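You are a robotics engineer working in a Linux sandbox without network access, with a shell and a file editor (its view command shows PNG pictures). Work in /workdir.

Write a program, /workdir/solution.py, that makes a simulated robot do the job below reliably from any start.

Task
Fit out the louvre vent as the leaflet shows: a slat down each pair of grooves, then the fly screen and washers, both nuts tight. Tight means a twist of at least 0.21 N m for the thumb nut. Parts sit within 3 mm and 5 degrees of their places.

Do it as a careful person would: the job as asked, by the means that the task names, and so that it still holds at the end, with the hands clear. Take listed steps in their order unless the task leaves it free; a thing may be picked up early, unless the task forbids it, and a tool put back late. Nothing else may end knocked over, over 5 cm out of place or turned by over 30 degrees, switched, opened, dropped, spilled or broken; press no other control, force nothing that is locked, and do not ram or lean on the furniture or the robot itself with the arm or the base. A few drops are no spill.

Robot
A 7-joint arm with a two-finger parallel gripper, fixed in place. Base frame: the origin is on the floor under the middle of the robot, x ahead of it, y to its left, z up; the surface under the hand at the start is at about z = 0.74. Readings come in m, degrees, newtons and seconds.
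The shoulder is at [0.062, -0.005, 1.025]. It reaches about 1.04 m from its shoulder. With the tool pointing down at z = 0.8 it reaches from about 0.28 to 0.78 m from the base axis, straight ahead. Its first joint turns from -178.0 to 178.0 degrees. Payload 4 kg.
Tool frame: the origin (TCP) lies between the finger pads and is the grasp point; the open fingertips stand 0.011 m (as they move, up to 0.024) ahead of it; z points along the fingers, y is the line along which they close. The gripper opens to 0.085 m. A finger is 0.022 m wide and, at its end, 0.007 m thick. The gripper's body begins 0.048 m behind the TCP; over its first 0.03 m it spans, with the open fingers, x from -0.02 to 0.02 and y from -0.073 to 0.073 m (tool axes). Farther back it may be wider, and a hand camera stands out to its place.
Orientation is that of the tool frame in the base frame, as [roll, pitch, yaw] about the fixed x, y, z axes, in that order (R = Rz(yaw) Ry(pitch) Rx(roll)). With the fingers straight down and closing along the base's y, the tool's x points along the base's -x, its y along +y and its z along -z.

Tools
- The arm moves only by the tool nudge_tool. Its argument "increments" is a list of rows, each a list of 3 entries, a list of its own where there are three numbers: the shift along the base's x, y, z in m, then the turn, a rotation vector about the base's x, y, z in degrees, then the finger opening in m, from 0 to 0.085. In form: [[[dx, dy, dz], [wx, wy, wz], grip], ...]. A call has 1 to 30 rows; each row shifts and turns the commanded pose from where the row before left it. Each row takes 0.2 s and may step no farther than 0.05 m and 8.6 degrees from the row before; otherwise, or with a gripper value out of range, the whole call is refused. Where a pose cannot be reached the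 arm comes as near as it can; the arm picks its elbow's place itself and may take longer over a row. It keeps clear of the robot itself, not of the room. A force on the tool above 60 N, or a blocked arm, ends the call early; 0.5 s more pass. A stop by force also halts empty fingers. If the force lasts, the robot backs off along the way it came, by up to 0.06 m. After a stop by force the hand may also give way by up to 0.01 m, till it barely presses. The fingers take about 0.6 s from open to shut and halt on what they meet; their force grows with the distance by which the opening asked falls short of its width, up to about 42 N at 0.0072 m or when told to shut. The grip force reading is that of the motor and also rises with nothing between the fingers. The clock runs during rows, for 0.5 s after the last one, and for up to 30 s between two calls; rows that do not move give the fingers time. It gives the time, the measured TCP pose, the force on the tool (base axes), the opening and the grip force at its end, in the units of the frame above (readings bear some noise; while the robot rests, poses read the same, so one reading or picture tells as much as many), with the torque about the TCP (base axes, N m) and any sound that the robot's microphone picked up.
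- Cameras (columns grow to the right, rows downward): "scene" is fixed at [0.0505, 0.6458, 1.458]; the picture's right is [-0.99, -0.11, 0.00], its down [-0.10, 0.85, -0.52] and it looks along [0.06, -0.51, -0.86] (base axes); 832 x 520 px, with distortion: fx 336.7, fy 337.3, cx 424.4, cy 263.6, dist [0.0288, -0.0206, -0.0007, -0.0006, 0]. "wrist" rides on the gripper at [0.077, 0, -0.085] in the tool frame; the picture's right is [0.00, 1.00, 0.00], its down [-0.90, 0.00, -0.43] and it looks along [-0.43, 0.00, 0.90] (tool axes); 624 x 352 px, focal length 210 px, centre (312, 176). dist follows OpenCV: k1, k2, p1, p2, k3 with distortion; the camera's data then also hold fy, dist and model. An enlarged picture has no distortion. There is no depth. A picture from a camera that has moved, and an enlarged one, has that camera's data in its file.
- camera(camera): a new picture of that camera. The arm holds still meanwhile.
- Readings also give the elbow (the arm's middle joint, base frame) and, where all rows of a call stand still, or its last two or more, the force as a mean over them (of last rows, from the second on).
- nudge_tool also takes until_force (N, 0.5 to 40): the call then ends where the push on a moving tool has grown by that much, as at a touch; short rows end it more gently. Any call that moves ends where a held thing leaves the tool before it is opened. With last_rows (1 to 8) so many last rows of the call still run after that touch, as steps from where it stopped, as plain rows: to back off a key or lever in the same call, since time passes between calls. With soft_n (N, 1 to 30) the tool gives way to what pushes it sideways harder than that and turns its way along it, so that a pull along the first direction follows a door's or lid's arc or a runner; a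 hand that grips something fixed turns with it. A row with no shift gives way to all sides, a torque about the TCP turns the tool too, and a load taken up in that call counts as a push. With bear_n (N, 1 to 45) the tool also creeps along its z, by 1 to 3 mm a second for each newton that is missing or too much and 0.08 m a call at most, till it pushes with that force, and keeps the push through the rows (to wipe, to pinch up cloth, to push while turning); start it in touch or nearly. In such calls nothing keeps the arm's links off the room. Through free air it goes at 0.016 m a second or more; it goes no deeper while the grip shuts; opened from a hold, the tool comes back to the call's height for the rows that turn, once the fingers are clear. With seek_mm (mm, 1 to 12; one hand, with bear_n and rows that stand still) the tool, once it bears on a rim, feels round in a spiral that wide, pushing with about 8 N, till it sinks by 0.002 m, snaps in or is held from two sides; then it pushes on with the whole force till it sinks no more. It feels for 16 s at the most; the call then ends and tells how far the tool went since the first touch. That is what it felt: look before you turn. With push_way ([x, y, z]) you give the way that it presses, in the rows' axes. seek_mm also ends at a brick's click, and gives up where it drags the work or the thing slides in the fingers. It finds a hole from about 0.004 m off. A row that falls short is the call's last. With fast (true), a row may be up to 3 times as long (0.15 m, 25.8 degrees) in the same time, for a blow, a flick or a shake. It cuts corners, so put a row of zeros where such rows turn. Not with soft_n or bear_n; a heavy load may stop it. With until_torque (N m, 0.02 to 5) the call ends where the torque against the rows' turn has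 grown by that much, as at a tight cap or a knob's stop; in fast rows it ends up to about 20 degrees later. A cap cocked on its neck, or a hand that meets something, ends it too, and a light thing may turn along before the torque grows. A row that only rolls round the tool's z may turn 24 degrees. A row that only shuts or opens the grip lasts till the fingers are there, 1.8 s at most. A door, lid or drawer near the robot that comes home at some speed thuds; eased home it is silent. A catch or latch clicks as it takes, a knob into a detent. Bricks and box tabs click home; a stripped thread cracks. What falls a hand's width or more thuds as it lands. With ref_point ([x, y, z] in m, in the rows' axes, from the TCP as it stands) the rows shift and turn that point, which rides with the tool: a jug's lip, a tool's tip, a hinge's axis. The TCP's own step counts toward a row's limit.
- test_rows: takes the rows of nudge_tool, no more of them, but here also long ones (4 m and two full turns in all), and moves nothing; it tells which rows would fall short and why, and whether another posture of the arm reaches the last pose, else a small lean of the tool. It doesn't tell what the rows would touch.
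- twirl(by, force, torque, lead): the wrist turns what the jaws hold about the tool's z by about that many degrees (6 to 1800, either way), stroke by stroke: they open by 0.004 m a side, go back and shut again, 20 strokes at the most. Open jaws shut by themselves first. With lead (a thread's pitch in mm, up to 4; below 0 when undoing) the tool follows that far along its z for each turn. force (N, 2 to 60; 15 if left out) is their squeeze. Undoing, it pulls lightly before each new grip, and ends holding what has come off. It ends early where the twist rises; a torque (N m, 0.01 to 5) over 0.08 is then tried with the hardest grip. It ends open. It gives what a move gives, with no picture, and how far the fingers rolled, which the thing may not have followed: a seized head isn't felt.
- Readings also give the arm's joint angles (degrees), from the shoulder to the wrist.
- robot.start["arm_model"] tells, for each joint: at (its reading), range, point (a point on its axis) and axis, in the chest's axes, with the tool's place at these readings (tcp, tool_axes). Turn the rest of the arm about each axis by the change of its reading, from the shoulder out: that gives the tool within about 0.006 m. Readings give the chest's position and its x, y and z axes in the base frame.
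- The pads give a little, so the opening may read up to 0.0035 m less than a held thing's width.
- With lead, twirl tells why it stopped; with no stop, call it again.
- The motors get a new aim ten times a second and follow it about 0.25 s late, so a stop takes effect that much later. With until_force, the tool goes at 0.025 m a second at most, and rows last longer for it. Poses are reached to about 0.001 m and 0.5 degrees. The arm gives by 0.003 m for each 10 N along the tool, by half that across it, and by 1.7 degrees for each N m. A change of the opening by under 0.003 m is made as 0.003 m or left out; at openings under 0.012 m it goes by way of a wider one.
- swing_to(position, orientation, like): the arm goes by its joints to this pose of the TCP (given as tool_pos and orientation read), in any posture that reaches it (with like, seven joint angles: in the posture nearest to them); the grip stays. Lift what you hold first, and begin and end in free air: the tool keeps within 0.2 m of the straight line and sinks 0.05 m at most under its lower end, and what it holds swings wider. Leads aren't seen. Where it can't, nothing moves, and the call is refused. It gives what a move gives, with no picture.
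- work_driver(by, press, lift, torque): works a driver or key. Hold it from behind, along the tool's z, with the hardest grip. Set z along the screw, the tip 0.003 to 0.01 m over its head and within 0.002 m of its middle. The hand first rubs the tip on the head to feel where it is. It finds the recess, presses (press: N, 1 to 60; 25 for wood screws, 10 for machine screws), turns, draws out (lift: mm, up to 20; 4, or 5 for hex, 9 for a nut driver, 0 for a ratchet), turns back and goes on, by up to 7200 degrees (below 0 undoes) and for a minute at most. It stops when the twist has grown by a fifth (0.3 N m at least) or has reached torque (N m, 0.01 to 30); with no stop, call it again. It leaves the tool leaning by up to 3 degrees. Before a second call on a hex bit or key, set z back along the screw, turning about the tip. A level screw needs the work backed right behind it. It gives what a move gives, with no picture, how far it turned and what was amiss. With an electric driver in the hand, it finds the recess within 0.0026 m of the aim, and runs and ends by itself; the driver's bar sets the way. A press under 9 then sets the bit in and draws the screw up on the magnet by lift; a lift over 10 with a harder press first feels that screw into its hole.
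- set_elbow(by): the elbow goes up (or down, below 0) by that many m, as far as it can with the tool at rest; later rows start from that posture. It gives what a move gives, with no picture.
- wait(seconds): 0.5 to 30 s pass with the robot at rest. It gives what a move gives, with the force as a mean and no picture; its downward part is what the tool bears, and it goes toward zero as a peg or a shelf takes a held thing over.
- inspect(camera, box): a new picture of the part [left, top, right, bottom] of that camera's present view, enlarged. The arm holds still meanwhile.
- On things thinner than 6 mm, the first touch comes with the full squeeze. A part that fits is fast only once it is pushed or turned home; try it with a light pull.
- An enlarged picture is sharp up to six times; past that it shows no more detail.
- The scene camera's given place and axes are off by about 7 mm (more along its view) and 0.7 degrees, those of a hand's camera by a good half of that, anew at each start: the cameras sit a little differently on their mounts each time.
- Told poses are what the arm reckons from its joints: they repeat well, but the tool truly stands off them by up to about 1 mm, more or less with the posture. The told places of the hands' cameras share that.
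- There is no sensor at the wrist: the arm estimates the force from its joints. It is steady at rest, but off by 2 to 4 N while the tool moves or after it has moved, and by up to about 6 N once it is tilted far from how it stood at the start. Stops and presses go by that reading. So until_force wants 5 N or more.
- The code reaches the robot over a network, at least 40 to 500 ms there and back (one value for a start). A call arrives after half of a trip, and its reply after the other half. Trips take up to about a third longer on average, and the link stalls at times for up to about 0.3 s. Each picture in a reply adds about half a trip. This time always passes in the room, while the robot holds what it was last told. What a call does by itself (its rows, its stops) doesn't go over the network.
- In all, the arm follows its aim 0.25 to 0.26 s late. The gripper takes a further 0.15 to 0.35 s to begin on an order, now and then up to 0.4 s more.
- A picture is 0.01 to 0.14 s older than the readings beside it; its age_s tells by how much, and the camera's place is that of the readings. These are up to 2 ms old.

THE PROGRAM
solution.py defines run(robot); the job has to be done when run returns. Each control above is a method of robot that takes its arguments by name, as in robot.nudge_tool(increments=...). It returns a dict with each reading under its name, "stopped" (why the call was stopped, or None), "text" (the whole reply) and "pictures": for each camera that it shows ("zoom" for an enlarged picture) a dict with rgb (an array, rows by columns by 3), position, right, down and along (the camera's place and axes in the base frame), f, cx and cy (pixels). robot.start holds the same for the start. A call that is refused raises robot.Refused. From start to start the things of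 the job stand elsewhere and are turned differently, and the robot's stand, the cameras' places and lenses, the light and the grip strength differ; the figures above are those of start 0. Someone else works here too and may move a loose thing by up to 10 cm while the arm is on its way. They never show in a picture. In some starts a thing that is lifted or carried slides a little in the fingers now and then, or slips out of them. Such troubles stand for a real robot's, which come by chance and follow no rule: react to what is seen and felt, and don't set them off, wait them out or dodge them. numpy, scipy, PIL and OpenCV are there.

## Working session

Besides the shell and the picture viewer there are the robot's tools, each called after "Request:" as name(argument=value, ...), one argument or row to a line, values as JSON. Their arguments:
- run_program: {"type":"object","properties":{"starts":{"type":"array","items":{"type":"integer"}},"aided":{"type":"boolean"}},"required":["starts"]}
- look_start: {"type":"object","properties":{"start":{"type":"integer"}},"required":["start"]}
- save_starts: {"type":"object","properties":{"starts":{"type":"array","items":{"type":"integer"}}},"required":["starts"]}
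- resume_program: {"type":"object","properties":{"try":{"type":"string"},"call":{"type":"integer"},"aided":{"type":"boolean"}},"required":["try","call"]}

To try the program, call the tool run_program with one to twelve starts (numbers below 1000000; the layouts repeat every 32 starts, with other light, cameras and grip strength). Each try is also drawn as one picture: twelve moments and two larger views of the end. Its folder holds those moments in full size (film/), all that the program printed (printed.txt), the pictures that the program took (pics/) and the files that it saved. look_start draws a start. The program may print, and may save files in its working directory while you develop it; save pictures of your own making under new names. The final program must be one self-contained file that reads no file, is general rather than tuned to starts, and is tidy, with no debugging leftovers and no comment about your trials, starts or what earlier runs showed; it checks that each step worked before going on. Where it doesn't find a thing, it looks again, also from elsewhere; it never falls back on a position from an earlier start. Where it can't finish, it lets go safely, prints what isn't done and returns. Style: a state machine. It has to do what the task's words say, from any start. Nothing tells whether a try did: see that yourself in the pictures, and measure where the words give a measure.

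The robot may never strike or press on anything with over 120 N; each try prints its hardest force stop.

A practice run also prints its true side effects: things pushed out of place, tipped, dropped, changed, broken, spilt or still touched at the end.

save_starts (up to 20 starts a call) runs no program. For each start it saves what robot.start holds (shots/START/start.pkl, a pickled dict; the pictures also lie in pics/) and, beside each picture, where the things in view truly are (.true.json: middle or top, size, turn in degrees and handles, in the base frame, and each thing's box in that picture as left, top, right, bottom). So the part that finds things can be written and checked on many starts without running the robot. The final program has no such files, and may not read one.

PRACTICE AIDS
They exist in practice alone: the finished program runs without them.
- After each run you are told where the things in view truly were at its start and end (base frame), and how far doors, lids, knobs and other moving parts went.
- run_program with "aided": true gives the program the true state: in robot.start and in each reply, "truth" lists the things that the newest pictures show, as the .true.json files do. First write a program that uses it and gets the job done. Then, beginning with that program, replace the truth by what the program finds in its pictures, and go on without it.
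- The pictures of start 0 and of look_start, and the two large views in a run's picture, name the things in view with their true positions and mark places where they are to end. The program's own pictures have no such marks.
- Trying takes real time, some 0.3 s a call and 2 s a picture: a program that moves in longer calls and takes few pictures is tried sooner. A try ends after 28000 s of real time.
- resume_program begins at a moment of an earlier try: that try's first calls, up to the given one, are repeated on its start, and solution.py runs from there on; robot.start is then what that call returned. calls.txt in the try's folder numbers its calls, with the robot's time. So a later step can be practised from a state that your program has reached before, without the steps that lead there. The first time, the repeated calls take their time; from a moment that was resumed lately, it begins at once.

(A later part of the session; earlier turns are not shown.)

```bash
cd /workdir; cat src/20_see.py src/25_things.py
```

```text
# ---------------------------------------------------------------- seeing

BRIGHT = (0.6, 0.3, 0.1)
DARK = (-0.2, -0.3, -0.5)
RED = (1.0, -0.9, 0.0)
GREEN = (-0.5, 1.0, -0.3)
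YELLOW = (0.9, 0.4, -0.7)
ANY = (0.0, 0.0, 0.0)


class View:
    """A picture of the wrist camera, with what it takes to measure in it."""

    def __init__(self, picture, mount, gap, blur=0.7):
        axes = np.transpose([picture["right"], picture["down"], picture["along"]])
        self.told = Pose(picture["position"], Rotation.from_matrix(axes).as_matrix())
        self.camera = self.told.adjusted(mount)
        self.tool = self.told * CAMERA.inverse()
        self.f = picture["f"]
        self.centre = np.array([picture["cx"], picture["cy"]]) - 0.5
        self.rgb = cv2.GaussianBlur(np.asarray(picture["rgb"], np.float32), (0, 0), blur)
        self.size = np.array(self.rgb.shape[1::-1])
        self.free = np.zeros(self.rgb.shape[:2], np.float32)
        self.free[3:-3, 3:-3] = 1
        for box in finger_boxes(gap):
            self.cover(self.tool.out(corners(box, 0.002)))
        self.level = 20 + float(np.median(self.rgb[self.free > 0])) if self.free.any() else 100.0

    def cover(self, points):
        """Marks what lies behind a convex thing as not seen."""
        outline = np.clip(self.project(points), -20000, 20000).astype(np.int32)
        cv2.fillConvexPoly(self.free, cv2.convexHull(outline), 0)

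    def project(self, points, camera=None):
        seen = (camera or self.camera).into(points)
        return self.f * seen[..., :2] / np.maximum(seen[..., 2:], 0.005) + self.centre

    def depth(self, points):
        return self.camera.into(points)[..., 2]

    def colours(self, points):
        """The colour at each point, and whether the point is in sight."""
        pixels = self.project(points)
        return sample(self.rgb, pixels), (sample(self.free, pixels) > 0.99) & (self.depth(points) > 0.02)


def sample(image, pixels):
    """An image's values at any array of (column, row) places."""
    flat = np.clip(pixels, -9, 9000).astype(np.float32).reshape(-1, pixels.shape[-2], 2)
    values = cv2.remap(image, flat, None, cv2.INTER_LINEAR)
    return values.reshape(pixels.shape[:-1] + image.shape[2:])


class Outline:
    """Points on a thing's edges. Each has the way along its edge (the thing lies to the left),
    the colour by which the thing stands out there, and the side face that drops (or rises) from it."""

    def __init__(self, points, ways, colour, drop=(0, 0, 0)):
        self.points = np.array(points, float)
        self.ways, self.colour, self.drop = (np.broadcast_to(np.array(a, float), self.points.shape)
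                                             for a in (ways, colour, drop))

    def __add__(self, other):
        return Outline(*(np.vstack([getattr(self, a), getattr(other, a)])
                         for a in ("points", "ways", "colour", "drop")))

    @staticmethod
    def line(a, b, colour, drop=0.0, step=0.004, margin=0.003):
        a, b = (np.r_[p, 0.0][:3] for p in (a, b))
        length = np.linalg.norm(b - a)
        spots = np.linspace(margin, length - margin, max(2, round(length / step)))
        return Outline(a + np.outer(spots, unit(b - a)), unit(b - a), colour, (0, 0, -drop))

    @staticmethod
    def rectangle(half, colour, drop=0.0, centre=(0, 0), hole=False):
        ring = np.array([[-1, -1], [1, -1], [1, 1], [-1, 1]]) * half + centre
        ring = ring[::-1] if hole else ring
        sides = [Outline.line(ring[i - 1], ring[i], colour, drop) for i in range(4)]
        return sum(sides[1:], sides[0])

    @staticmethod
    def circle(radius, colour, drop=0.0, centre=(0, 0, 0), hole=False, sides=48):
        """A circle, or with few sides a polygon that has a side square to the x axis."""
        angles = np.radians(np.arange(48) * 7.5 + 3.75 * (sides < 48))
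        facing = np.round(angles * sides / (2 * np.pi)) * 2 * np.pi / sides
        out, normal = (np.c_[np.cos(a), np.sin(a), 0 * a] for a in (angles, facing))
        out *= radius * np.cos(np.pi / sides) / np.cos(angles - facing)[:, None]
        return Outline(out + centre, np.cross(UP, normal) * (-1 if hole else 1), colour, (0, 0, -drop))


def plan_grid(centre, height, half, cell):
    steps = cell * np.arange(-int(half / cell), int(half / cell) + 1)
    x, y = np.meshgrid(centre[0] + steps, centre[1] + steps)
    return np.dstack([x, y, np.full_like(x, height)])


def search(views, outline, centre, reach, yaws=(0,), cell=0.004, count=1):
    """The best places for an outline that lies level, at the height of `centre` and within reach
    of it: (score up to 1, pose), best first."""
    rim = int(np.linalg.norm(outline.points, axis=1).max() / cell) + 2
    plane = plan_grid(centre, centre[2], reach + rim * cell, cell)
    slopes, seen = np.zeros((2,) + plane.shape[:2], np.float32), np.zeros(plane.shape[:2], np.float32)
    for view in views:
        rgb, visible = view.colours(plane)
        shade = cv2.GaussianBlur(rgb @ np.float32(outline.colour[0]) / view.level, (0, 0), 0.8)
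        slope = np.array(np.gradient(shade)[::-1])
        visible = cv2.erode(visible.astype(np.float32), np.ones((5, 5)))
        slopes += visible * slope / (np.hypot(*slope) + 0.03)
        seen += visible
    layers = [*(slopes / np.maximum(seen, 1)), (seen == 0).astype(np.float32)]
    best, best_yaw = np.zeros(seen.shape), np.zeros(seen.shape)
    for yaw in yaws:
        spots = np.round(outline.points @ turn("z", yaw).T / cell).astype(int) + rim
        weights = (np.cross(UP, outline.ways) @ turn("z", yaw).T + UP) / len(spots)
        sums = []
        for layer, weight in zip(layers, weights.T):
            kernel = np.zeros((2 * rim + 1,) * 2, np.float32)
            np.add.at(kernel, (spots[:, 1], spots[:, 0]), weight)
            sums.append(cv2.filter2D(layer, -1, kernel, borderType=cv2.BORDER_CONSTANT))
        score = (sums[0] + sums[1]) / np.sqrt(np.maximum(1 - sums[2], 0.4))
        best_yaw[score > best] = yaw
        best = np.maximum(best, score)
    best[np.linalg.norm(plane - centre, axis=2) > reach] = 0
    peaks = np.flatnonzero((best == cv2.dilate(best, np.ones((7, 7)))) & (best > 0.1))
    peaks = peaks[np.argsort(-best.flat[peaks])][:count]
    return [(best.flat[i], Pose.flat(*plane.reshape(-1, 3)[i], best_yaw.flat[i])) for i in peaks]


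def find_edges(view, camera, outline, pose, reach):
    """Looks across each point of an outline for its edge, up to `reach` mm or a few pixels away.
    Gives the points in sight, those with an edge, the edges' pixels and the ways across them."""
    points = pose.out(outline.points)
    pixels = view.project(points, camera)
    along = unit(view.project(points + 1e-4 * outline.ways @ pose.R.T, camera) - pixels + 1e-12)
    inward = np.c_[along[:, 1], -along[:, 0]]
    flank = np.sum((pixels - view.project(points + outline.drop @ pose.R.T, camera)) * inward, 1)
    depth = camera.into(points)[:, 2]
    radius = np.clip(reach * 1e-3 * view.f / np.maximum(depth, 0.05), 2.5, 60)[:, None]
    offsets = np.arange(-np.ceil(radius.max()) - 4, np.ceil(radius.max()) + 4.1, 0.5)
    lines = pixels[:, None] + offsets[:, None] * inward[:, None]
    clear = sample(view.free, lines) > 0.99
    rgb = sum(sample(view.rgb, lines + side * along[:, None]) for side in (-1.2, 0, 1.2))
    change = np.gradient(rgb, axis=1) * (4 / 3 / view.level)
    rise = np.einsum("nkc,nc->nk", change, outline.colour)
    either = (flank > 4) | ~outline.colour.any(1)       # a lit side face may outshine the top
    rise[either] = 0.6 * np.linalg.norm(change[either], axis=2)
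    trend = np.minimum(np.roll(rise, 6, 1), np.roll(rise, -6, 1))
    rise = (rise - np.maximum(trend, 0)) * clear
    peak = np.argmax(rise * np.exp(-(offsets / radius) ** 2) * (abs(offsets) <= radius), 1)
    strength = rise[np.arange(len(rise)), peak]
    weight = np.clip(rise - 0.5 * strength[:, None], 0, None) * (abs(offsets - offsets[peak, None]) <= 2)
    offset = (weight @ offsets) / (weight.sum(1) + 1e-9)
    distinct = np.where(outline.drop[:, 2] > 0, flank < -4, (flank < 0.4) | (flank > 4))
    in_sight = distinct & (depth > 0.02) & clear[:, abs(offsets) <= 3].all(1)
    return in_sight, in_sight & (strength > 0.03), pixels + offset[:, None] * inward, inward


class Fit:
    """An outline laid onto pictures. `loose` tells how far the pose may be off (mm, degrees, in
    its own axes). With `mount`, the camera's seat on the hand is fitted too, starting from that.
    `support` is the share of the points in sight that found their edge, `count` their number."""

    MOUNT_LOOSE = np.array([4.0, 4.0, 4.0, 0.5, 0.5, 0.5])

    def __init__(self, views, outline, pose, loose, reach, mount=None):
        loose = np.r_[loose, self.MOUNT_LOOSE * (mount is not None)]
        free = np.flatnonzero(loose)
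        x = np.r_[np.zeros(6), np.zeros(6) if mount is None else mount]

        def cameras(x):
            return [view.camera if mount is None else view.told.adjusted(x[6:]) for view in views]

        def misses(x):
            points = pose.adjusted(x).out(outline.points)
            return np.concatenate([np.sum((view.project(points, camera) - edge) * inward, 1)[found]
                                   for view, camera, (_, found, edge, inward) in zip(views, cameras(x), edges)])

        scale = max(view.f / max(view.depth(pose.p), 0.1) for view in views) * 1e-3
        for span in reach * np.array([1, 0.7, 0.45, 0.25, 0.12, 0.06]):
            edges = [find_edges(view, camera, outline, pose.adjusted(x), span)
                     for view, camera in zip(views, cameras(x))]
            for _ in range(4):
                miss = misses(x)
                slope = np.array([misses(x + 0.01 * np.eye(12)[i]) - miss for i in free]).T * 100 * loose[free]
                weight = 1 / (1 + (miss / max(0.4, span * scale / 4)) ** 2)
                known = slope.T @ (slope * weight[:, None]) + np.eye(len(free))
                x[free] -= loose[free] * np.linalg.solve(known, slope.T @ (weight * miss) + x[free] / loose[free])
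        self.pose, self.mount = pose.adjusted(x), x[6:]
        self.count = int(np.sum(abs(misses(x)) < max(1.0, 0.25 * scale)))
        self.support = self.count / max(1, sum(in_sight.sum() for in_sight, *_ in edges))
        self.doubt = np.zeros(12)
        self.doubt[free] = loose[free] * np.sqrt(np.diag(np.linalg.inv(known)))
        note("fit", x[:6], "sup", self.support, self.count, "doubt", self.doubt[:6], fit=(views, outline, self.pose))  #dev


def best_fit(views, outline, poses, loose, reach):
    """The fit that finds most edges, of those begun at several poses."""
    return max((Fit(views, outline, pose, loose, reach) for pose in poses), key=lambda fit: fit.count)
# ---------------------------------------------------------------- the things' outlines

def vent_outline():
    """The top face: its rim, its opening and the grooves' mouths."""
    u, v = VENT_INNER
    edges = [((u, v), (u, -v)), ((-u, -v), (-u, v))]
    left = []
    for start, end in zip(GROOVE_U + 0.0073, np.r_[GROOVE_U[1:] - 0.0073, u]):
        left += [((start - 0.008, GROOVE_END), (start, GROOVE_END)), ((start, GROOVE_END), (start, v)),
                 ((start, v), (end, v))]
    edges += left + [((b[0], -b[1]), (a[0], -a[1])) for a, b in left]
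    return sum((Outline.line(a, b, BRIGHT, VENT_HEIGHT) for a, b in edges),
               Outline.rectangle(VENT_OUTER, BRIGHT, VENT_HEIGHT))


def screen_outline():
    outline = Outline.rectangle((SCREEN_HALF,) * 2, GREEN, SCREEN_THICK)
    for side in (1, -1):
        outline += Outline.rectangle((0.107, 0.0475), GREEN, SCREEN_THICK, (0, side * 0.0555), hole=True)
    return outline


def slat_outline():
    """The slat's upper edge face; x runs along the slat and z up its width."""
    x, y = SLAT_HALF, SLAT_THICK / 2
    outline = Outline.line((-x, -y), (x, -y), RED) + Outline.line((x, y), (-x, y), RED)
    for side in (1, -1):
        outline += Outline.line((side * x, -side * y), (side * x, side * y), RED, step=0.0006, margin=0.0015)
    return outline


def leaflet_outline():
    """The leaflet's lower edge, along y, and the foot of its sides."""
    rise = 0.10 * np.array([np.sin(np.radians(LEAFLET_LEAN)), 0, np.cos(np.radians(LEAFLET_LEAN))])
    left, right = np.array([0, LEAFLET_HALF, 0]), np.array([0, -LEAFLET_HALF, 0])
    return (Outline.line(left, right, BRIGHT) + Outline.line(right, right + rise, BRIGHT)
            + Outline.line(left + rise, left, BRIGHT))


VENT, SCREEN, SLAT, LEAFLET = vent_outline(), screen_outline(), slat_outline(), leaflet_outline()
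SLAT_BROW = Outline.line((0.09, SLAT_THICK / 2), (-0.09, SLAT_THICK / 2), RED)     # shows against the dark when seated
STUD_TIP = Outline.circle(0.002, ANY)
LEVEL = (10, 10, 0, 0, 0, 4)                   # a thing that lies level may be off in plan only
VENT_RIM = Outline.rectangle(VENT_OUTER, BRIGHT, VENT_HEIGHT)
SCREEN_HOLES = (Outline.circle(0.00375, BRIGHT, centre=(0, STUD_V[0], 0), hole=True)
                + Outline.circle(0.00375, BRIGHT, centre=(0, STUD_V[1], 0), hole=True))


class Ring:
    """A kind of part that goes onto a stud. Its pose is that of the middle of its top face."""

    def __init__(self, name, radius, sides, hole, head, height, colour, squeeze, rest):
        self.name, self.radius, self.height = name, radius, height
        self.head = head                       # the height of the part that is gripped
        self.pitch = 360 / sides               # it looks the same when turned by this
        self.squeeze = squeeze                 # the opening asked of the jaws
        self.rest = rest                       # its top over the vent, when it has been set on the stud
        self.opening = 2 * radius + 0.014
        self.disc = Outline.circle(radius - 0.0002, colour)
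        self.outline = (Outline.circle(radius, ANY, head, sides=sides) + Outline.circle(hole, ANY, hole=True)
                        + Outline.circle(radius, ANY, -head, (0, 0, -head), sides=sides))
        self.box = np.array([[-radius, -radius, -height], [radius, radius, 0]])
        self.body = np.vstack([self.disc.points, self.disc.points - head * UP, [[0, 0, 0]]])

    def turns(self, pose):
        """The poses from which a fit finds how the sides stand."""
        return [pose * Pose.flat(0, 0, 0, yaw) for yaw in (0, -10, 10)[:1 + 2 * (self.pitch > 10)]]


WASHER = Ring("washer", 0.011, 48, 0.0035, 0.008, 0.008, DARK, squeeze=0.018, rest=0.016)
NUT = Ring("nut", 0.015, 12, 0.0033, 0.011, 0.016, YELLOW, squeeze=0.0, rest=0.038)
NUT_HOME = 0.032                               # the nut's top over the vent, when run down
NUT_TORQUE = 0.3
```

```bash
cd /workdir; cat src/30_bench.py src/40_move.py src/50_plan.py
```

```text
# ---------------------------------------------------------------- what stands on the bench

def grid(low, high, step=0.006):
    """Points that fill a box."""
    axes = [np.linspace(a, b, 1 + int(np.ceil((b - a) / step))) for a, b in zip(low, high)]
    return np.stack(np.meshgrid(*axes), -1).reshape(-1, 3)


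def vent_body():
    (u, v), (inner_u, inner_v) = VENT_OUTER, VENT_INNER
    top = grid((-u, -v, 0), (u, v, 0))
    rim = Outline.rectangle(VENT_OUTER, ANY).points
    return np.vstack([top[(abs(top[:, 0]) > inner_u) | (abs(top[:, 1]) > inner_v)],
                      Outline.rectangle(VENT_INNER, ANY).points, rim - 0.02 * UP, rim - 0.04 * UP]
                     + [grid((-0.003, v - 0.003, 0), (0.003, v + 0.003, STUD_HEIGHT)) for v in STUD_V])


VENT_BODY = vent_body()
SLAT_BOX = np.array([[-SLAT_HALF, -SLAT_THICK / 2, -SLAT_WIDE], [SLAT_HALF, SLAT_THICK / 2, 0]])
SCREEN_BOX = np.array([[-SCREEN_HALF, -SCREEN_HALF, -SCREEN_THICK], [SCREEN_HALF, SCREEN_HALF, 0]])
SCREEN_BARS = [np.array([[x0, y0, -SCREEN_THICK], [x1, y1, 0.0]]) for x0, y0, x1, y1 in [
    (-0.125, -0.125, 0.125, -0.103), (-0.125, 0.103, 0.125, 0.125), (-0.125, -0.008, 0.125, 0.008),
    (-0.125, -0.125, -0.107, 0.125), (0.107, -0.125, 0.125, 0.125)]]
HANDLE_BOX = np.array([[-HANDLE_HALF[0], -HANDLE_HALF[1], 0], [*HANDLE_HALF, HANDLE_HEIGHT]])
SCREEN_BODY = np.vstack([grid(SCREEN_BOX[0] * [1, 1, 0], SCREEN_BOX[1], 0.012), grid(*HANDLE_BOX)])
LEAFLET_BODY = grid((0, -LEAFLET_HALF, 0), (0, LEAFLET_HALF, LEAFLET_LENGTH), 0.012) @ turn("y", LEAFLET_LEAN).T


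class Bench:
    """The things found so far, as points that the hand keeps clear of."""

    def __init__(self, shoulder):
        self.table = TABLE_Z
        ring = Outline.circle(0.05, ANY).points[::3] + shoulder
        self.bodies = {"robot": np.vstack([ring + z * UP for z in np.arange(-0.28, 0.06, 0.02)])}

    def put(self, name, pose, body):
        self.bodies[name] = pose.out(body)

    def remove(self, prefix):
        self.bodies = {name: body for name, body in self.bodies.items() if not name.startswith(prefix)}

    def points(self, *ignored):
        return np.vstack([body for name, body in self.bodies.items() if name not in ignored])

    def clearance(self, pose, boxes, points, table=True):
        """How far boxes that ride with a pose stay from the points and, if asked, the table."""
        local = pose.into(points).astype(np.float32)
        local = local[((local > boxes.min((0, 1)) - 0.05) & (local < boxes.max((0, 1)) + 0.05)).all(1)]
        middle, half = boxes.mean(1), (boxes[:, 1] - boxes[:, 0]) / 2
        outside = np.maximum(abs(local[:, None] - middle.astype(np.float32)) - half.astype(np.float32), 0)
        nearest = np.sqrt(np.min(np.einsum("nbk,nbk->nb", outside, outside), initial=0.05 ** 2))
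        lowest = np.min(pose.out(middle)[:, 2] - half @ abs(pose.R[2]))
        return min(nearest, lowest - self.table) if table else nearest
# ---------------------------------------------------------------- moving and looking

class Setback(Exception):
    """A step did not go as planned."""


class Arm:
    """The robot's controls, and its latest readings."""

    def __init__(self, robot):
        self.robot = robot
        self.kin = Kinematics(robot.start)
        self.bench = Bench(self.kin.shoulder)
        self.mount = np.zeros(6)
        self.load = None                       # the held thing: its pose in the tool's axes, and its box
        self.offsets = [np.zeros(6)]           # of the tool's readings from the places told with the pictures
        self.read(robot.start)
        self.grip = min(self.gap, 0.085)
        self.wide = self.view(robot.start["pictures"]["wrist"])

    def read(self, reply):
        self.reading = Pose(reply["tool_pos"], turn("xyz", reply["orientation"]))
        offset = np.median(self.offsets, 0)
        self.pose = Pose(self.reading.p + offset[:3], from_rotvec(offset[3:]) @ self.reading.R)
        self.joints = np.array(reply["joint angles"])
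        self.gap = reply["finger_gap"]
        self.force = np.array(reply["contact_force"])
        self.stopped = reply["stopped"]
        if self.load and (self.gap < self.grip + 0.0005 or "left the tool" in (self.stopped or "")):
            self.load = None
            raise Setback("the part slipped out of the fingers")
        return not self.stopped

    # -- short straight moves; each tells whether it ran to its end

    def step(self, shift, spin=(0, 0, 0), stride=0.012, **options):
        count = int(max(1, np.ceil(np.linalg.norm(shift) / stride), np.ceil(np.linalg.norm(spin) / 5)))
        row = [(np.array(shift) / count).tolist(), (np.array(spin) / count).tolist(), float(self.grip)]
        return all(self.read(self.robot.nudge_tool(increments=[row] * min(30, count - done), **options))
                   for done in range(0, count, 30))

    def move(self, goal, share=1.0, **options):
        shift, spin = goal.p - self.pose.p, rotvec(goal.R @ self.pose.R.T)
        return self.step(share * shift, share * spin, **options) and self.is_at(goal)

    def is_at(self, goal):
        return np.linalg.norm(goal.p - self.pose.p) < 0.005 and np.linalg.norm(rotvec(goal.R @ self.pose.R.T)) < 3

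    def settle(self, goal, within=0.0003, point=(0, 0, 0)):
        """Works off what friction leaves of a move, until a point of the tool is where it should be."""
        for _ in range(6):
            if (np.linalg.norm(goal.out(point) - self.pose.out(point)) < within
                    and np.linalg.norm(rotvec(goal.R @ self.pose.R.T)) < within * 800):
                break
            if not self.move(goal, 0.6):
                return False
        return True

    def jaws(self, opening):
        self.grip = opening
        self.step((0, 0, 0))
        if abs(self.gap - opening) > 0.0015:
            self.read(self.robot.wait(seconds=0.5))

    def release(self, opening):
        self.load = None
        self.jaws(opening)

    @property
    def held(self):
        """Where the held thing is."""
        return self.pose * self.load[0]

    def hold(self, pose, box=None):
        """Notes where the held thing is found to be."""
        self.load = (self.pose.inverse() * pose, self.load[1] if box is None else box)

    def carrying(self, pose):
        """The tool's pose that puts the held thing at a pose."""
        return pose * self.load[0].inverse()

    # -- long moves

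    def clearance(self, pose, points):
        """Room round the hand and its load at a pose."""
        room = self.bench.clearance(pose, hand_boxes(self.gap), points)
        if self.load:
            room = min(room, self.bench.clearance(pose * self.load[0], self.load[1][None], points))
        return room

    def detours(self, goal):
        """Rows of poses toward a goal: straight, then ever higher, and nearer to or farther from the robot."""
        first, last = (Rotation.from_matrix(pose.R * [1, -1, -1]).as_euler("ZXY", degrees=True)
                       for pose in (self.pose, goal))
        change = wrap(last - first)
        for lift, out in [(0, 0), (0.03, 0), (0.03, 0.04), (0.07, 0), (0.07, 0.06), (0.07, -0.06), (0.13, 0),
                          (0.13, 0.09), (0.13, -0.1), (0.2, 0), (0.2, -0.15), (0.3, -0.1)]:
            for swept in (change + [full, 0, 0] for full in (0, -360, 360) if abs(change[0] + full) < 420):
                shares = np.linspace(0, 1, 4 + int(np.abs(swept).max() / 25 + np.linalg.norm(goal.p - self.pose.p) / 0.2))
                if lift:
                    shares = np.r_[0, np.linspace(0.03, 0.97, len(shares)), 1]
                poses = []
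                for share in shares[1:-1]:
                    p = self.pose.p + share * (goal.p - self.pose.p) + lift * UP
                    poses.append(Pose(p + out * np.sin(np.pi * share) * along_bearing(self.kin.azimuth(p)),
                                      turn("ZXY", first + share * swept) * [1, -1, -1]))
                yield [self.pose, *poses, goal]

    def smoothest(self, poses, beyond):
        """The postures through a row of poses that turn the joints least and end well, with their cost."""
        ways, costs = [[self.joints]], np.zeros(1)
        for pose in poses:
            q, slack = self.kin.choices(pose, *(beyond if pose is poses[-1] else ()))
            jump = np.abs(q[:, None] - [way[-1] for way in ways])
            total = np.where(jump.max(2) < 60, costs + 0.02 * jump.sum(2), np.inf)
            ways = [ways[i] + [posture] for i, posture in zip(total.argmin(1), q)]
            costs = np.where(slack > 2, total.min(1) + 0.3 * np.maximum(8 - slack, 0), np.inf)
        costs -= self.kin.merit(slack)
        return costs.min(), ways[costs.argmin()]

    def route(self, goal, *beyond):
        """Poses and postures by which the hand and its load get to a goal with room round them."""
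        points = self.bench.points()
        rooms = [self.clearance(pose, points) for pose in (self.pose, goal)]

        def is_clear(a, b):
            return np.abs(b - a).max() < 60 and all(
                self.clearance(self.kin.tool(q), points)
                > min(0.025, *(room - 0.004 + 0.0004 * np.abs(q - end).max() for end, room in zip((way[0], way[-1]), rooms)))
                for q in np.linspace(a, b, 3 + int(np.abs(b - a).max() / 3))[1:])

        ways = [(*self.smoothest(poses[1:], beyond), poses) for poses in self.detours(goal)]
        for cost, way, poses in sorted(ways, key=lambda way: way[0]):
            if np.isfinite(cost) and all(map(is_clear, way, way[1:])):
                stops = [0]
                for i in range(1, len(way) - 1):
                    if not is_clear(way[stops[-1]], way[i + 1]):
                        stops.append(i)
                return [(poses[i], way[i]) for i in stops[1:] + [-1]]
        return None

    def travel(self, goal, *beyond):
        """Goes through free air to a pose, in a posture that also suits the poses beyond it."""
        route = self.route(goal, *beyond)
        if not route:
            raise Setback("no clear way to the next place")
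        self.follow(route)

    def follow(self, route):
        for pose, q in route:
            self.swing(pose, q)
        note("travel", pose.p, "q", np.round(q).astype(int), "legs", len(route), "off", int(abs(self.joints - q).max()))  #dev

    def swing(self, goal, posture):
        angles = Rotation.from_matrix(goal.R).as_euler("xyz", degrees=True)
        try:
            arrived = self.read(self.robot.swing_to(position=goal.p.tolist(), orientation=angles.tolist(),
                                                    like=posture.tolist()))
        except self.robot.Refused:
            note("swing refused", self.joints, posture)  #dev
            arrived = self.move(goal, stride=0.025)
        if not (arrived and self.is_at(goal)):
            raise Setback("a move was cut short")

    # -- pictures

    def view_from(self, point, distance, heading, tilt=0.0):
        """The tool's pose from which a point shows above the fingers, `tilt` degrees off straight down."""
        axes = hand_axes(heading, CAMERA_LEAN + tilt - 14)
        return Pose(point - distance * hand_axes(heading, tilt)[:, 2] - axes @ CAMERA.p, axes)

    def can_stand(self, pose):
        return self.kin.posture(pose)[1] > 8 and self.clearance(pose, self.bench.points()) > 0.03

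    def look_at(self, point, distance, *headings):
        """Goes to where the camera looks down on a point as nearly as it can, and takes a picture."""
        outward = self.kin.azimuth(point)
        for tilt, heading in itertools.product((0, 10, -10, 20, -20, 30), (*headings, outward)):
            pose = self.view_from(point, distance, heading, tilt)
            route = self.can_stand(pose) and self.route(pose)
            if route:
                self.follow(route)
                return self.look()
        raise Setback("no place to look from")

    def view(self, picture, blur=0.7):
        """Takes in a picture. All places are reckoned as the pictures tell them, the tool's too."""
        view = View(picture, self.mount, self.gap, blur)
        self.pose = view.tool
        self.offsets.append(np.r_[self.pose.p - self.reading.p, rotvec(self.pose.R @ self.reading.R.T)])
        note("view", view=view)  #dev
        return view

    def look(self, blur=0.7):
        return self.view(self.robot.camera(camera="wrist")["pictures"]["wrist"], blur)

    def zoom(self, point, times=6.0):
        """An enlarged picture round a point."""
        half = self.wide.size / times / 2
        middle = np.clip(self.wide.project(point, (self.pose * CAMERA).adjusted(self.mount)), half, self.wide.size - half)
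        box = np.round([*(middle - half), *(middle + half)]).astype(int).tolist()
        return self.view(self.robot.inspect(camera="wrist", box=box)["pictures"]["zoom"])
# ---------------------------------------------------------------- choosing grips

SLAT_OPENING = 0.022
SLAT_RELEASE = 0.013
SLAT_BITE = 0.016                              # how far the pads reach over a slat's edge
SLAT_LIFT = 0.08
SLAT_END = np.array([SLAT_HALF - 0.008, 0, 0])
SLAT_STAND = 0.017                             # from a groove's mouth to the middle of the flat beside it
SLAT_STIRRED = 0.0004                          # a held slat whose end shows this far off has moved
SLAT_SEATED = 0.0575                           # its lower edge down the groove, when home


def in_groove(vent, groove, side, depth, along=0.0):
    """A slat with its x toward `side` of v and its lower edge `depth` down a pair of grooves."""
    mouth = Pose([GROOVE_U[groove], 0, 0], turn("y", -GROOVE_TILT) @ turn("z", 90 * side))
    return vent * mouth * Pose([along, 0, SLAT_WIDE - depth])


def way_into_groove(vent, groove, side):
    """A slat clear over the studs, then just over the mouths, then well down the grooves."""
    over = in_groove(vent, groove, side, -0.012)
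    return over.shifted(0.035 * UP), over, in_groove(vent, groove, side, 0.03)


def slat_grip(lean, offset):
    """The tool's pose in a slat's axes. Leaning along the slat takes the wrist off the robot's body."""
    axes = hand_axes(0, lean)
    return Pose([-offset, 0, fingertip(0) * -axes[2, 2] + 0.011 * abs(axes[2, 0]) - SLAT_BITE], axes)


def release_depth(bench, vent, groove, side, grip):
    """How deep the hand can take a slat, or 0 if that is not deep enough."""
    points = bench.points()
    return next((depth for depth in np.arange(0.036, 0.019, -0.002) if bench.clearance(
        in_groove(vent, groove, side, depth) * grip, hand_boxes(SLAT_RELEASE), points) > 0.002), 0)


class SlatPlan:
    """Which slat goes into a groove, and how it is held."""

    def __init__(self, arm, vent, groove, slats):
        kin, bench = arm.kin, arm.bench
        best = -np.inf
        for lean, offset in itertools.product(range(20, 61, 5), (0.0, 0.02, 0.04, 0.06)):
            if offset > 0.002 * (lean - 20):   # the slat's far end has to stay in the picture
                continue
            grip, puts, takes = slat_grip(lean, offset), [], []
            for side in (1, -1):
                q, slack = kin.posture(*(pose * grip for pose in way_into_groove(vent, groove, side)))
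                depth = slack > 4 and release_depth(bench, vent, groove, side, grip)
                if depth:
                    puts.append((min(slack, 16) + 400 * depth, q, side, depth))
            for (name, slat), flip in itertools.product(slats.items() if puts else (), (0, 180)):
                slat = slat * Pose.flat(0, 0, 0, flip)
                outward = np.sign(slat.R[:, 1] @ (slat.p - kin.shoulder))
                for cant in (0, 3, 6, 9, 12):  # a slat at the edge of reach is taken a little askew
                    take = slat * Pose([0, 0, -0.008], turn("x", outward * cant)) * Pose([0, 0, 0.008]) * grip
                    q, slack = kin.posture(take, take * Pose(SLAT_LIFT * UP @ grip.R))
                    if slack > 8:
                        if bench.clearance(take, hand_boxes(SLAT_OPENING), bench.points(name)) > 0.004:
                            takes.append((min(slack, 16) - 3 * cant, q, name, slat, slat.inverse() * take))
                        break
            for put, take in itertools.product(puts, takes):
                merit = put[0] + take[0] - 0.02 * np.abs(put[1] - take[1]).sum() - 60 * offset - 0.1 * lean
                if merit > best:
                    best = merit
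                    self.grip, self.groove = grip, groove
                    self.side, self.depth = put[2:]
                    self.name, self.slat, self.take = take[2:]
                    self.dev = (lean, offset, put[0] - 400 * put[3], take[0], np.abs(put[1] - take[1]).max())  #dev
        if best == -np.inf:
            raise Setback("no slat can be brought to its grooves")


def ring_grip(kind, lean):
    """The tool's pose in a ring's axes, with the pads' lowest corner just over the ring's underside."""
    axes = hand_axes(0, lean)
    corner = axes @ [-0.011 * np.sign(lean), 0, fingertip(2 * kind.radius)]
    inset = -np.sign(lean) * max(0.005, 0.011 - 0.0004 * abs(lean))
    return Pose([inset, 0, 0.002 - kind.height] - corner, axes)


def on_stud(vent, stud, height, heading=0.0):
    return Pose.flat(*vent.out([0, STUD_V[stud], height]), heading)


def plan_ring(arm, vent, kind, name, ring, stud):
    """The ring's pose with a side toward each pad, the tool's pose in its axes, and its heading on the stud."""
    kin, bench = arm.kin, arm.bench
    hand, points = hand_boxes(kind.opening), bench.points(name)
    for lean in (0, 8, -8, 16, 24, -16, 32):
        grip, takes, puts = ring_grip(kind, lean), [], []
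        for turned in np.arange(0, 360, max(kind.pitch, 15)):
            pose = ring * Pose.flat(0, 0, 0, turned)
            way = [(pose * grip).shifted(rise * UP) for rise in (0.09, 0.04, 0.02, 0)]
            slack = kin.posture(*way)[1]
            room = min(bench.clearance(tool, hand, points, table=False) for tool in way) if slack > 6 else 0
            if room > 0.005:
                takes.append((min(slack, 25) + 1500 * min(room, 0.025) - 0.03 * abs(wrap(pose.yaw - kin.azimuth(ring.p))), pose))
        for heading in vent.yaw + np.array([-90, 90]) * np.sign(STUD_V[stud]):
            if kin.posture(*(on_stud(vent, stud, h, heading) * grip for h in (0.09, kind.rest)))[1] > 8:
                puts.append(heading)
        if takes and puts:
            return max(takes, key=lambda take: take[0])[1], grip, puts[0]
    raise Setback(f"the hand has no room round the {kind.name}")
```

```bash
cd /workdir; sed -n 1,370p src/60_job.py
```

```text
# ---------------------------------------------------------------- the job

LOOK_GAP = 0.02
SAFE_HEIGHT = 0.10                             # over the table; nothing of the kit stands taller
SEARCH_PATTERN = np.array([[0, 0]] + [along_bearing(a)[:2] for a in (0, 180, 60, 240, 120, 300)])
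TRIES = 8                                      # setbacks in a row before the job is given up


def redness(rgb):
    return np.log(rgb + 8) @ [1.0, -2.0, 1.0]


def slid(pose):
    """Where a held thing may be, if it has slid down in the fingers."""
    return [pose.shifted(-drop * UP) for drop in (0, 0.003, 0.006, 0.009)]


class Job:
    """The state machine. Each state is a method that returns the next state, or raises a Setback."""

    def __init__(self, robot):
        self.arm = Arm(robot)
        self.bench = self.arm.bench
        self.calibrated = False
        self.vent = self.leaflet = self.screen = None
        self.slats = {}                        # those that stand in the rack: name -> pose
        self.rings = {}                        # washers and nuts that lie about: name -> (kind, pose)
        self.grooves_filled = [False] * len(GROOVE_U)
        self.screen_on = False
        self.washers_on, self.nuts_on, self.nuts_tight = [False] * 2, [False] * 2, [False] * 2
        self.fitting = None                    # the state that fits the thing in the hand
        self.taken_at = None                   # the tool's pose where that thing was picked up
        self.setbacks = 0

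    def undone(self):
        steps = {f"slat {i + 1}": done for i, done in enumerate(self.grooves_filled)}
        steps["fly screen"] = self.screen_on
        for i, side in enumerate(("left", "right")):
            steps.update({f"{side} washer": self.washers_on[i], f"{side} nut": self.nuts_on[i],
                          f"tightening the {side} nut": self.nuts_tight[i]})
        return [step for step, done in steps.items() if not done]

    def choose_step(self):
        if self.arm.load:
            return self.fitting
        if not all(self.grooves_filled):
            return self.take_slat if self.slats else self.find_slats
        if not self.screen_on:
            return self.take_screen if self.screen else self.find_screen
        if not all(self.washers_on + self.nuts_on) and self.nuts_on == self.nuts_tight:
            self.kind = NUT if all(self.washers_on) else WASHER
            return self.take_ring if any(kind is self.kind for kind, _ in self.rings.values()) else self.find_rings
        return self.finish if all(self.nuts_tight) else self.tighten_nut

    def step_done(self):
        self.setbacks = 0
        self.set_vent(self.vent)
        return self.choose_step

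    def picked_up(self, fitting, lift):
        self.fitting, self.taken_at = fitting, self.arm.pose
        if not self.arm.step(lift, stride=0.015, until_force=20):
            raise Setback("the part did not come up")
        return fitting

    # -- setbacks and the end

    def after_setback(self, trouble):
        print("setback:", trouble)
        note("SETBACK", str(trouble))  #dev
        self.setbacks += 1
        return self.recover if self.setbacks <= TRIES else self.give_up

    def back_off(self):
        arm = self.arm
        if not arm.load and arm.grip < arm.gap - 0.001:
            arm.jaws(min(arm.gap + 0.01, 0.085))
        arm.step(0.03 * (arm.held.R[:, 2] if arm.load else UP))
        arm.step(UP * max(0.0, self.bench.table + SAFE_HEIGHT + 0.06 - arm.pose.p[2]), stride=0.02)

    def recover(self):
        """Backs off, and forgets where things were: they may have been moved or dropped."""
        self.back_off()
        self.slats, self.screen, self.rings = {}, None, {}
        return self.find_vent if self.calibrated else self.survey

    def give_up(self):
        """Sets down what is held where it was picked up."""
        arm = self.arm
        try:
            self.back_off()
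            if arm.load:
                arm.travel(self.taken_at.shifted(SAFE_HEIGHT * UP), self.taken_at)
                arm.move(self.taken_at, until_force=8)
                arm.release(arm.gap + 0.008)
                self.back_off()
        except (Setback, arm.robot.Refused) as trouble:
            print("setback:", trouble)
        print("not done:", ", ".join(self.undone()))

    def finish(self):
        self.back_off()
        self.arm.look_at(self.vent.p, 0.3, self.vent.yaw)  #dev
        print("done: six slats, the fly screen and both washers are in place, and both nuts are tight")

    # -- finding the vent

    def set_vent(self, pose):
        self.vent = pose
        self.bench.put("vent", pose, VENT_BODY)
        if self.screen_on:
            self.bench.put("screen", pose.shifted(SCREEN_THICK * UP), SCREEN_BODY)
        for stud in (0, 1):
            if self.washers_on[stud]:
                kind = NUT if self.nuts_on[stud] else WASHER
                self.bench.put(f"stud {stud}", on_stud(pose, stud, kind.rest), kind.body)

    def spot_vent(self, view, near, reach, yaws):
        """The vent's pose, one way round or the other, if its rim shows near a place."""
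        for _, pose in search([view], VENT_RIM if self.screen_on else VENT, near, reach, yaws, count=3):
            fit = Fit([view], VENT_RIM, pose, (10, 10, 0.5 if self.calibrated else 10, 0, 0, 4), 10)
            if fit.support > 0.6 and fit.count > 100 and abs(fit.pose.p[2] - near[2]) < 0.03:
                return fit.pose
        return None

    def survey(self):
        arm = self.arm
        arm.grip = LOOK_GAP
        arm.step(UP * max(0.0, TABLE_Z + 0.38 - arm.pose.p[2]), stride=0.03)
        for azimuth in (10, -35, 55, -80, 100):
            spot = np.r_[arm.kin.shoulder[:2], TABLE_Z + VENT_HEIGHT] + 0.42 * along_bearing(azimuth)
            self.overviews = [arm.look_at(spot, 0.42, azimuth + 90)]
            vent = self.spot_vent(self.overviews[0], spot, 0.4, range(-90, 90, 2))
            if vent:
                self.set_vent(Pose.flat(*vent.p, azimuth + wrap(vent.yaw - azimuth, 180)))
                return self.calibrate
        raise Setback("the vent is not to be seen")

    def find_vent(self):
        arm = self.arm
        for distance, turned in ((0.36, 0), (0.42, 60), (0.42, -60)):
            arm.look_at(self.vent.p, distance, self.vent.yaw + turned)
            view = self.look_past_load()
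            vent = self.spot_vent(view, self.vent.p, 0.16, self.vent.yaw + np.arange(-50, 51, 2))
            if vent:
                self.set_vent(vent)
                self.find_leaflet([view])
                return self.choose_step if arm.load or self.screen_on else self.check_slats
        raise Setback("the vent is not to be seen")

    def find_leaflet(self, views):
        behind = self.vent.out([0.25, 0, -VENT_HEIGHT])
        found = search(views, LEAFLET, behind, 0.2, self.vent.yaw + np.arange(-30, 31, 2), count=3)
        fit = found and best_fit(views, LEAFLET, [pose for _, pose in found], LEVEL, 8)
        if fit and fit.support > (0.7 if self.calibrated else 0.4):
            self.leaflet = fit.pose
            self.bench.put("leaflet", fit.pose, LEAFLET_BODY)

    def calibrate(self):
        """Views of the vent from several sides tell how the camera sits on the hand."""
        arm, views = self.arm, self.overviews
        views.append(arm.look_at(self.vent.out([0.08, 0, 0]), 0.42, self.vent.yaw))
        self.find_leaflet(views[-1:])
        outward = arm.kin.azimuth(self.vent.p)
        for heading, tilt, aside in [(-80, 30, 0), (-80, 5, 0), (-45, -15, 0), (-30, 0, -0.16), (0, -20, 0),
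                                     (0, 25, 0), (30, 0, 0.16), (45, -15, 0), (80, 10, 0)]:
            pose = arm.view_from(self.vent.out([0, aside, 0]), 0.28, outward + heading, tilt)
            if arm.can_stand(pose):
                arm.travel(pose)
                views.append(arm.look())
        fit = Fit(views, VENT_RIM, self.vent, (10, 10, 10, 0, 0, 4), 14, arm.mount)
        fit = Fit(views, VENT, self.facing_top(views, fit), (10, 10, 10, 0, 0, 4), 3, fit.mount)
        note("mount", fit.mount, "vent", fit.pose.p, fit.pose.yaw, len(views))  #dev
        if fit.support < 0.8 or len(views) < 5:
            raise Setback("the views of the vent do not agree")
        arm.mount = fit.mount
        for view in views:
            view.camera = view.told.adjusted(arm.mount)
        self.bench.table = fit.pose.p[2] - VENT_HEIGHT
        self.set_vent(fit.pose)
        self.find_leaflet(views)
        self.calibrated = True
        return self.step_done

    @staticmethod
    def facing_top(views, fit):
        """Of the vent's two ways round, the one whose grooves fall on the dark lines in its walls."""
        grooves = np.array([in_groove(Pose([0, 0, 0]), groove, side, depth).out([VENT_INNER[1], 0, -SLAT_WIDE])
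                            for groove in range(len(GROOVE_U)) for side in (1, -1) for depth in (0.02, 0.03, 0.04)])

        def brightness(vent):
            shades = []
            for view in views:
                view.camera = view.told.adjusted(fit.mount)
                rgb, seen = view.colours(vent.out(grooves))
                facing = (vent.into(view.camera.p)[1] - grooves[:, 1]) * -np.sign(grooves[:, 1]) > 0.08
                shades += list(rgb[seen & facing].mean(1) / view.level)
            note("groove shade", np.mean(shades))  #dev
            return np.mean(shades)

        return min((fit.pose * Pose.flat(0, 0, 0, yaw) for yaw in (0, 180)), key=brightness)

    def look_past_load(self):
        arm = self.arm
        through_mesh = arm.load and arm.load[1] is SCREEN_BOX
        view = arm.look(blur=1.6 if through_mesh else 0.7)
        for box in SCREEN_BARS if through_mesh else [arm.load[1]] if arm.load else []:
            view.cover(arm.held.out(corners(box, 0.002)))
        return view

    def measure_vent(self, view=None):
        """Measures the vent anew from where the hand is, as the arm's reckoning varies with its posture."""
        view = view or self.look_past_load()
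        if self.screen_on:
            view.cover(self.vent.shifted(SCREEN_THICK * UP).out(corners(SCREEN_BOX * [0.97, 0.97, 1])))
        fit = Fit([view], VENT_RIM if self.screen_on else VENT, self.vent, (3, 3, 0.5, 0, 0, 1), 4)
        if fit.support < 0.6 or fit.doubt[:2].max() > 0.5:
            raise Setback("the vent is not where it was")
        self.set_vent(fit.pose)

    def hide_known(self, view):
        """Leaves the vent and the leaflet with its pictures out of a search."""
        view.cover(self.vent.out(corners([[-VENT_OUTER[0], -VENT_OUTER[1], -VENT_HEIGHT], [*VENT_OUTER, 0]])))
        if self.leaflet:
            points = self.bench.bodies["leaflet"]
            view.cover(points[view.depth(points) > 0.02])
        return view

    # -- slats

    def find_slats(self):
        arm, height = self.arm, self.bench.table + SLAT_RACKED
        plane = plan_grid(self.vent.p, height - 0.015, 0.6, 0.005)
        red = np.zeros(plane.shape[:2], np.float32)
        for view in self.overviews:
            rgb, seen = self.hide_known(view).colours(plane)
            red += seen * (redness(rgb) > 0.3)
        near = cv2.GaussianBlur(red, (0, 0), 16)
        middle = plane.reshape(-1, 3)[near.argmax()] + 0.015 * UP
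        view = self.hide_known(arm.look_at(middle, 0.34, self.vent.yaw - 90))
        self.bench.remove("slat")
        for _, pose in search([view], SLAT, middle, 0.25, np.arange(-90, 90, 1.5), 0.002, count=40):
            if all(abs(slat.into(pose.p)[1]) > 0.02 for slat in self.slats.values()):
                fit = Fit([view], SLAT, pose, LEVEL, 2)
                rgb, seen = view.colours(fit.pose.out(grid((-0.09, 0, 0), (0.09, 0, 0))))
                if fit.support > 0.8 and seen.any() and np.median(redness(rgb[seen])) > 0.15:
                    name = f"slat {len(self.slats)}"
                    self.slats[name] = fit.pose
                    self.bench.put(name, fit.pose, grid(*SLAT_BOX))
        note("slats", len(self.slats), [s.p for s in self.slats.values()])  #dev
        if not self.slats:
            raise Setback("no slat stands in the rack")
        return self.choose_step

    def take_slat(self):
        arm = self.arm
        plan = self.plan = SlatPlan(arm, self.vent, self.grooves_filled.index(False), self.slats)
        note("plan", plan.groove, plan.name, plan.side, plan.depth, plan.dev)  #dev
        over = (plan.slat * plan.take).shifted(0.05 * UP)
        ahead = SLAT_HALF - plan.take.out(CAMERA.p)[0] - 0.17 * max(0.0, plan.grip.R[0, 2] - 0.55)
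        places = [over.shifted(share * ahead * plan.slat.R[:, 0]) for share in (1, 0.6, 0.3, 0)]
        arm.travel(next(pose for pose in places if pose is places[-1] or arm.kin.posture(pose, over)[1] > 6), over)
        arm.jaws(SLAT_OPENING)
        wide = arm.look()
        found = search([wide], SLAT, plan.slat.p, 0.02, plan.slat.yaw + np.arange(-3, 3.1, 0.5), 0.0015)
        fit = found and Fit([wide], SLAT, found[0][1], LEVEL, 2.5)
        if not fit or fit.support < 0.7:
            raise Setback("the slat is not where it was")
        views = [wide, arm.zoom(fit.pose.out(SLAT_END))]
        fit = Fit(views, SLAT, fit.pose, LEVEL, 2)
        if fit.support < 0.7 or fit.doubt[0] > 0.2:
            raise Setback("the slat is not where it was")
        slat, take = fit.pose, fit.pose * plan.take
        arm.move(take.shifted(0.03 * UP), stride=0.02)
        if not (arm.move(take, until_force=8) and arm.settle(take, 0.0005)):
            raise Setback("the fingers met something over the slat")
        last = [arm.look(), arm.zoom(slat.out(SLAT_END))]
        if Fit(last, SLAT, slat, (1, 1, 0, 0, 0, 0.5), 2).support < 0.7:
            raise Setback("the slat is not where it was")
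        self.grip_slat(Fit(views + last, SLAT, slat, (2, 2, 0.7, 0, 0, 1), 1.5).pose)
        self.bench.remove(plan.name)
        del self.slats[plan.name]
        self.along, self.regrips = 0.0, 0
        return self.picked_up(self.carry_slat, SLAT_LIFT * arm.held.R[:, 2])

    def grip_slat(self, slat):
        """Shuts the fingers on a slat that stands level between them at a known height."""
        arm = self.arm
        arm.jaws(0.0)
        if not 0.003 < arm.gap < 0.009:
            raise Setback("the fingers did not close on the slat")
        held = arm.pose.inverse() * slat
        along = unit(held.R[:, 0] * [1, 0, 1])
        arm.load = (Pose(held.p * [1, 0, 1], np.c_[along, [0, -1, 0], np.cross(along, [0, -1, 0])]), SLAT_BOX)
        arm.hold(arm.held * Pose([self.slat_end() or 0.0, 0, 0]))

    def slat_end(self):
        """How much farther out than reckoned the held slat's end shows, as it does when it rises."""
        arm = self.arm
        view = arm.zoom(arm.held.out(SLAT_END))
        fits = (Fit([view], SLAT, arm.held * Pose([x, 0, 0]), (5, 1, 0, 0, 0, 0), 4) for x in (0, -0.006, 0.006))
        return next((arm.held.into(fit.pose.p)[0] for fit in fits if fit.doubt[0] < 0.1 and fit.support > 0.6), None)

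    def carry_slat(self):
        arm, plan = self.arm, self.plan
        arm.travel(*map(arm.carrying, way_into_groove(self.vent, plan.groove, plan.side)))
        self.measure_vent()
        shift = self.slat_end()
        note("slat shift", shift and shift * 1e3)  #dev
        return self.square_slat if shift is None or abs(shift) > SLAT_STIRRED else self.insert_slat

    def insert_slat(self):
        arm, plan = self.arm, self.plan

        def hand(depth):
            return arm.carrying(in_groove(self.vent, plan.groove, plan.side, depth, self.along))

        arm.move(hand(-0.012), until_force=10)
        self.measure_vent()
        arm.move(hand(-0.005), until_force=10)
        arm.settle(hand(-0.005), point=arm.load[0].out([0, 0, -SLAT_WIDE]))
        deepest = release_depth(self.bench, self.vent, plan.groove, plan.side, arm.load[0].inverse())
        for depth, stirred in ((0.008, SLAT_STIRRED), (max(deepest, 0.02), 2 * SLAT_STIRRED)):
            arm.move(hand(depth), until_force=12)
            reached = -in_groove(self.vent, plan.groove, plan.side, 0).into(arm.held.p)[2]
            rise = self.slat_end()
            note("enter", self.along * 1e3, depth, "at", reached * 1e3, "rise", rise and rise * 1e3, arm.force)  #dev
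            if rise is None or abs(rise) > stirred or reached < 0.6 * depth:
                if rise and abs(rise) > stirred:       # the end that lands on the vent's face tips up
                    self.along = np.clip(self.along - 0.0007 * np.sign(rise), -0.002, 0.002)
                arm.move(hand(-0.022))
                return self.square_slat
        away = hand(-0.012)
        arm.release(SLAT_RELEASE)
        arm.move(away)
        arm.step(0.03 * UP)
        return self.check_slats

    def square_slat(self):
        """A slat that has shifted in the fingers is set on the flats beside its grooves and gripped anew."""
        arm, plan = self.arm, self.plan
        foot = in_groove(self.vent.shifted(SLAT_STAND * self.vent.R[:, 0]), plan.groove, plan.side, -0.0021)

        def hand(height):
            return foot * Pose(height * UP) * plan.grip

        self.regrips += 1
        if self.regrips % 6 == 0:
            raise Setback("the slat does not enter its grooves")
        arm.move(hand(0.02), until_force=10)
        arm.move(hand(0), stride=0.003, until_force=9)
        arm.release(SLAT_RELEASE)
        arm.move(hand(0), 0.7, until_force=10)
        if not arm.settle(hand(0), 0.0005):
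            raise Setback("the fingers met something over the slat")
        self.grip_slat(foot)
        arm.move(hand(0.01))
        return self.insert_slat

    def check_slats(self):
        """Sees how high a slat stands in each pair of grooves."""
        arm = self.arm
        self.measure_vent(arm.look_at(self.vent.p, 0.3, self.vent.yaw + 90 * np.sign(wrap(arm.pose.yaw - self.vent.yaw))))
        view = arm.zoom(self.vent.p, 1.8)
        heights = [self.slat_height(view, groove) for groove in range(len(GROOVE_U))]
        note("heights", [h and h * 1e3 for h in heights])  #dev
        filled = [height is not None and height < 0.0025 for height in heights]
        gained, self.grooves_filled = sum(filled) > sum(self.grooves_filled), filled
        self.proud = [(groove, height) for groove, height in enumerate(heights) if height and not filled[groove]]
        return self.press_slat if self.proud else self.step_done if gained else self.choose_step
```

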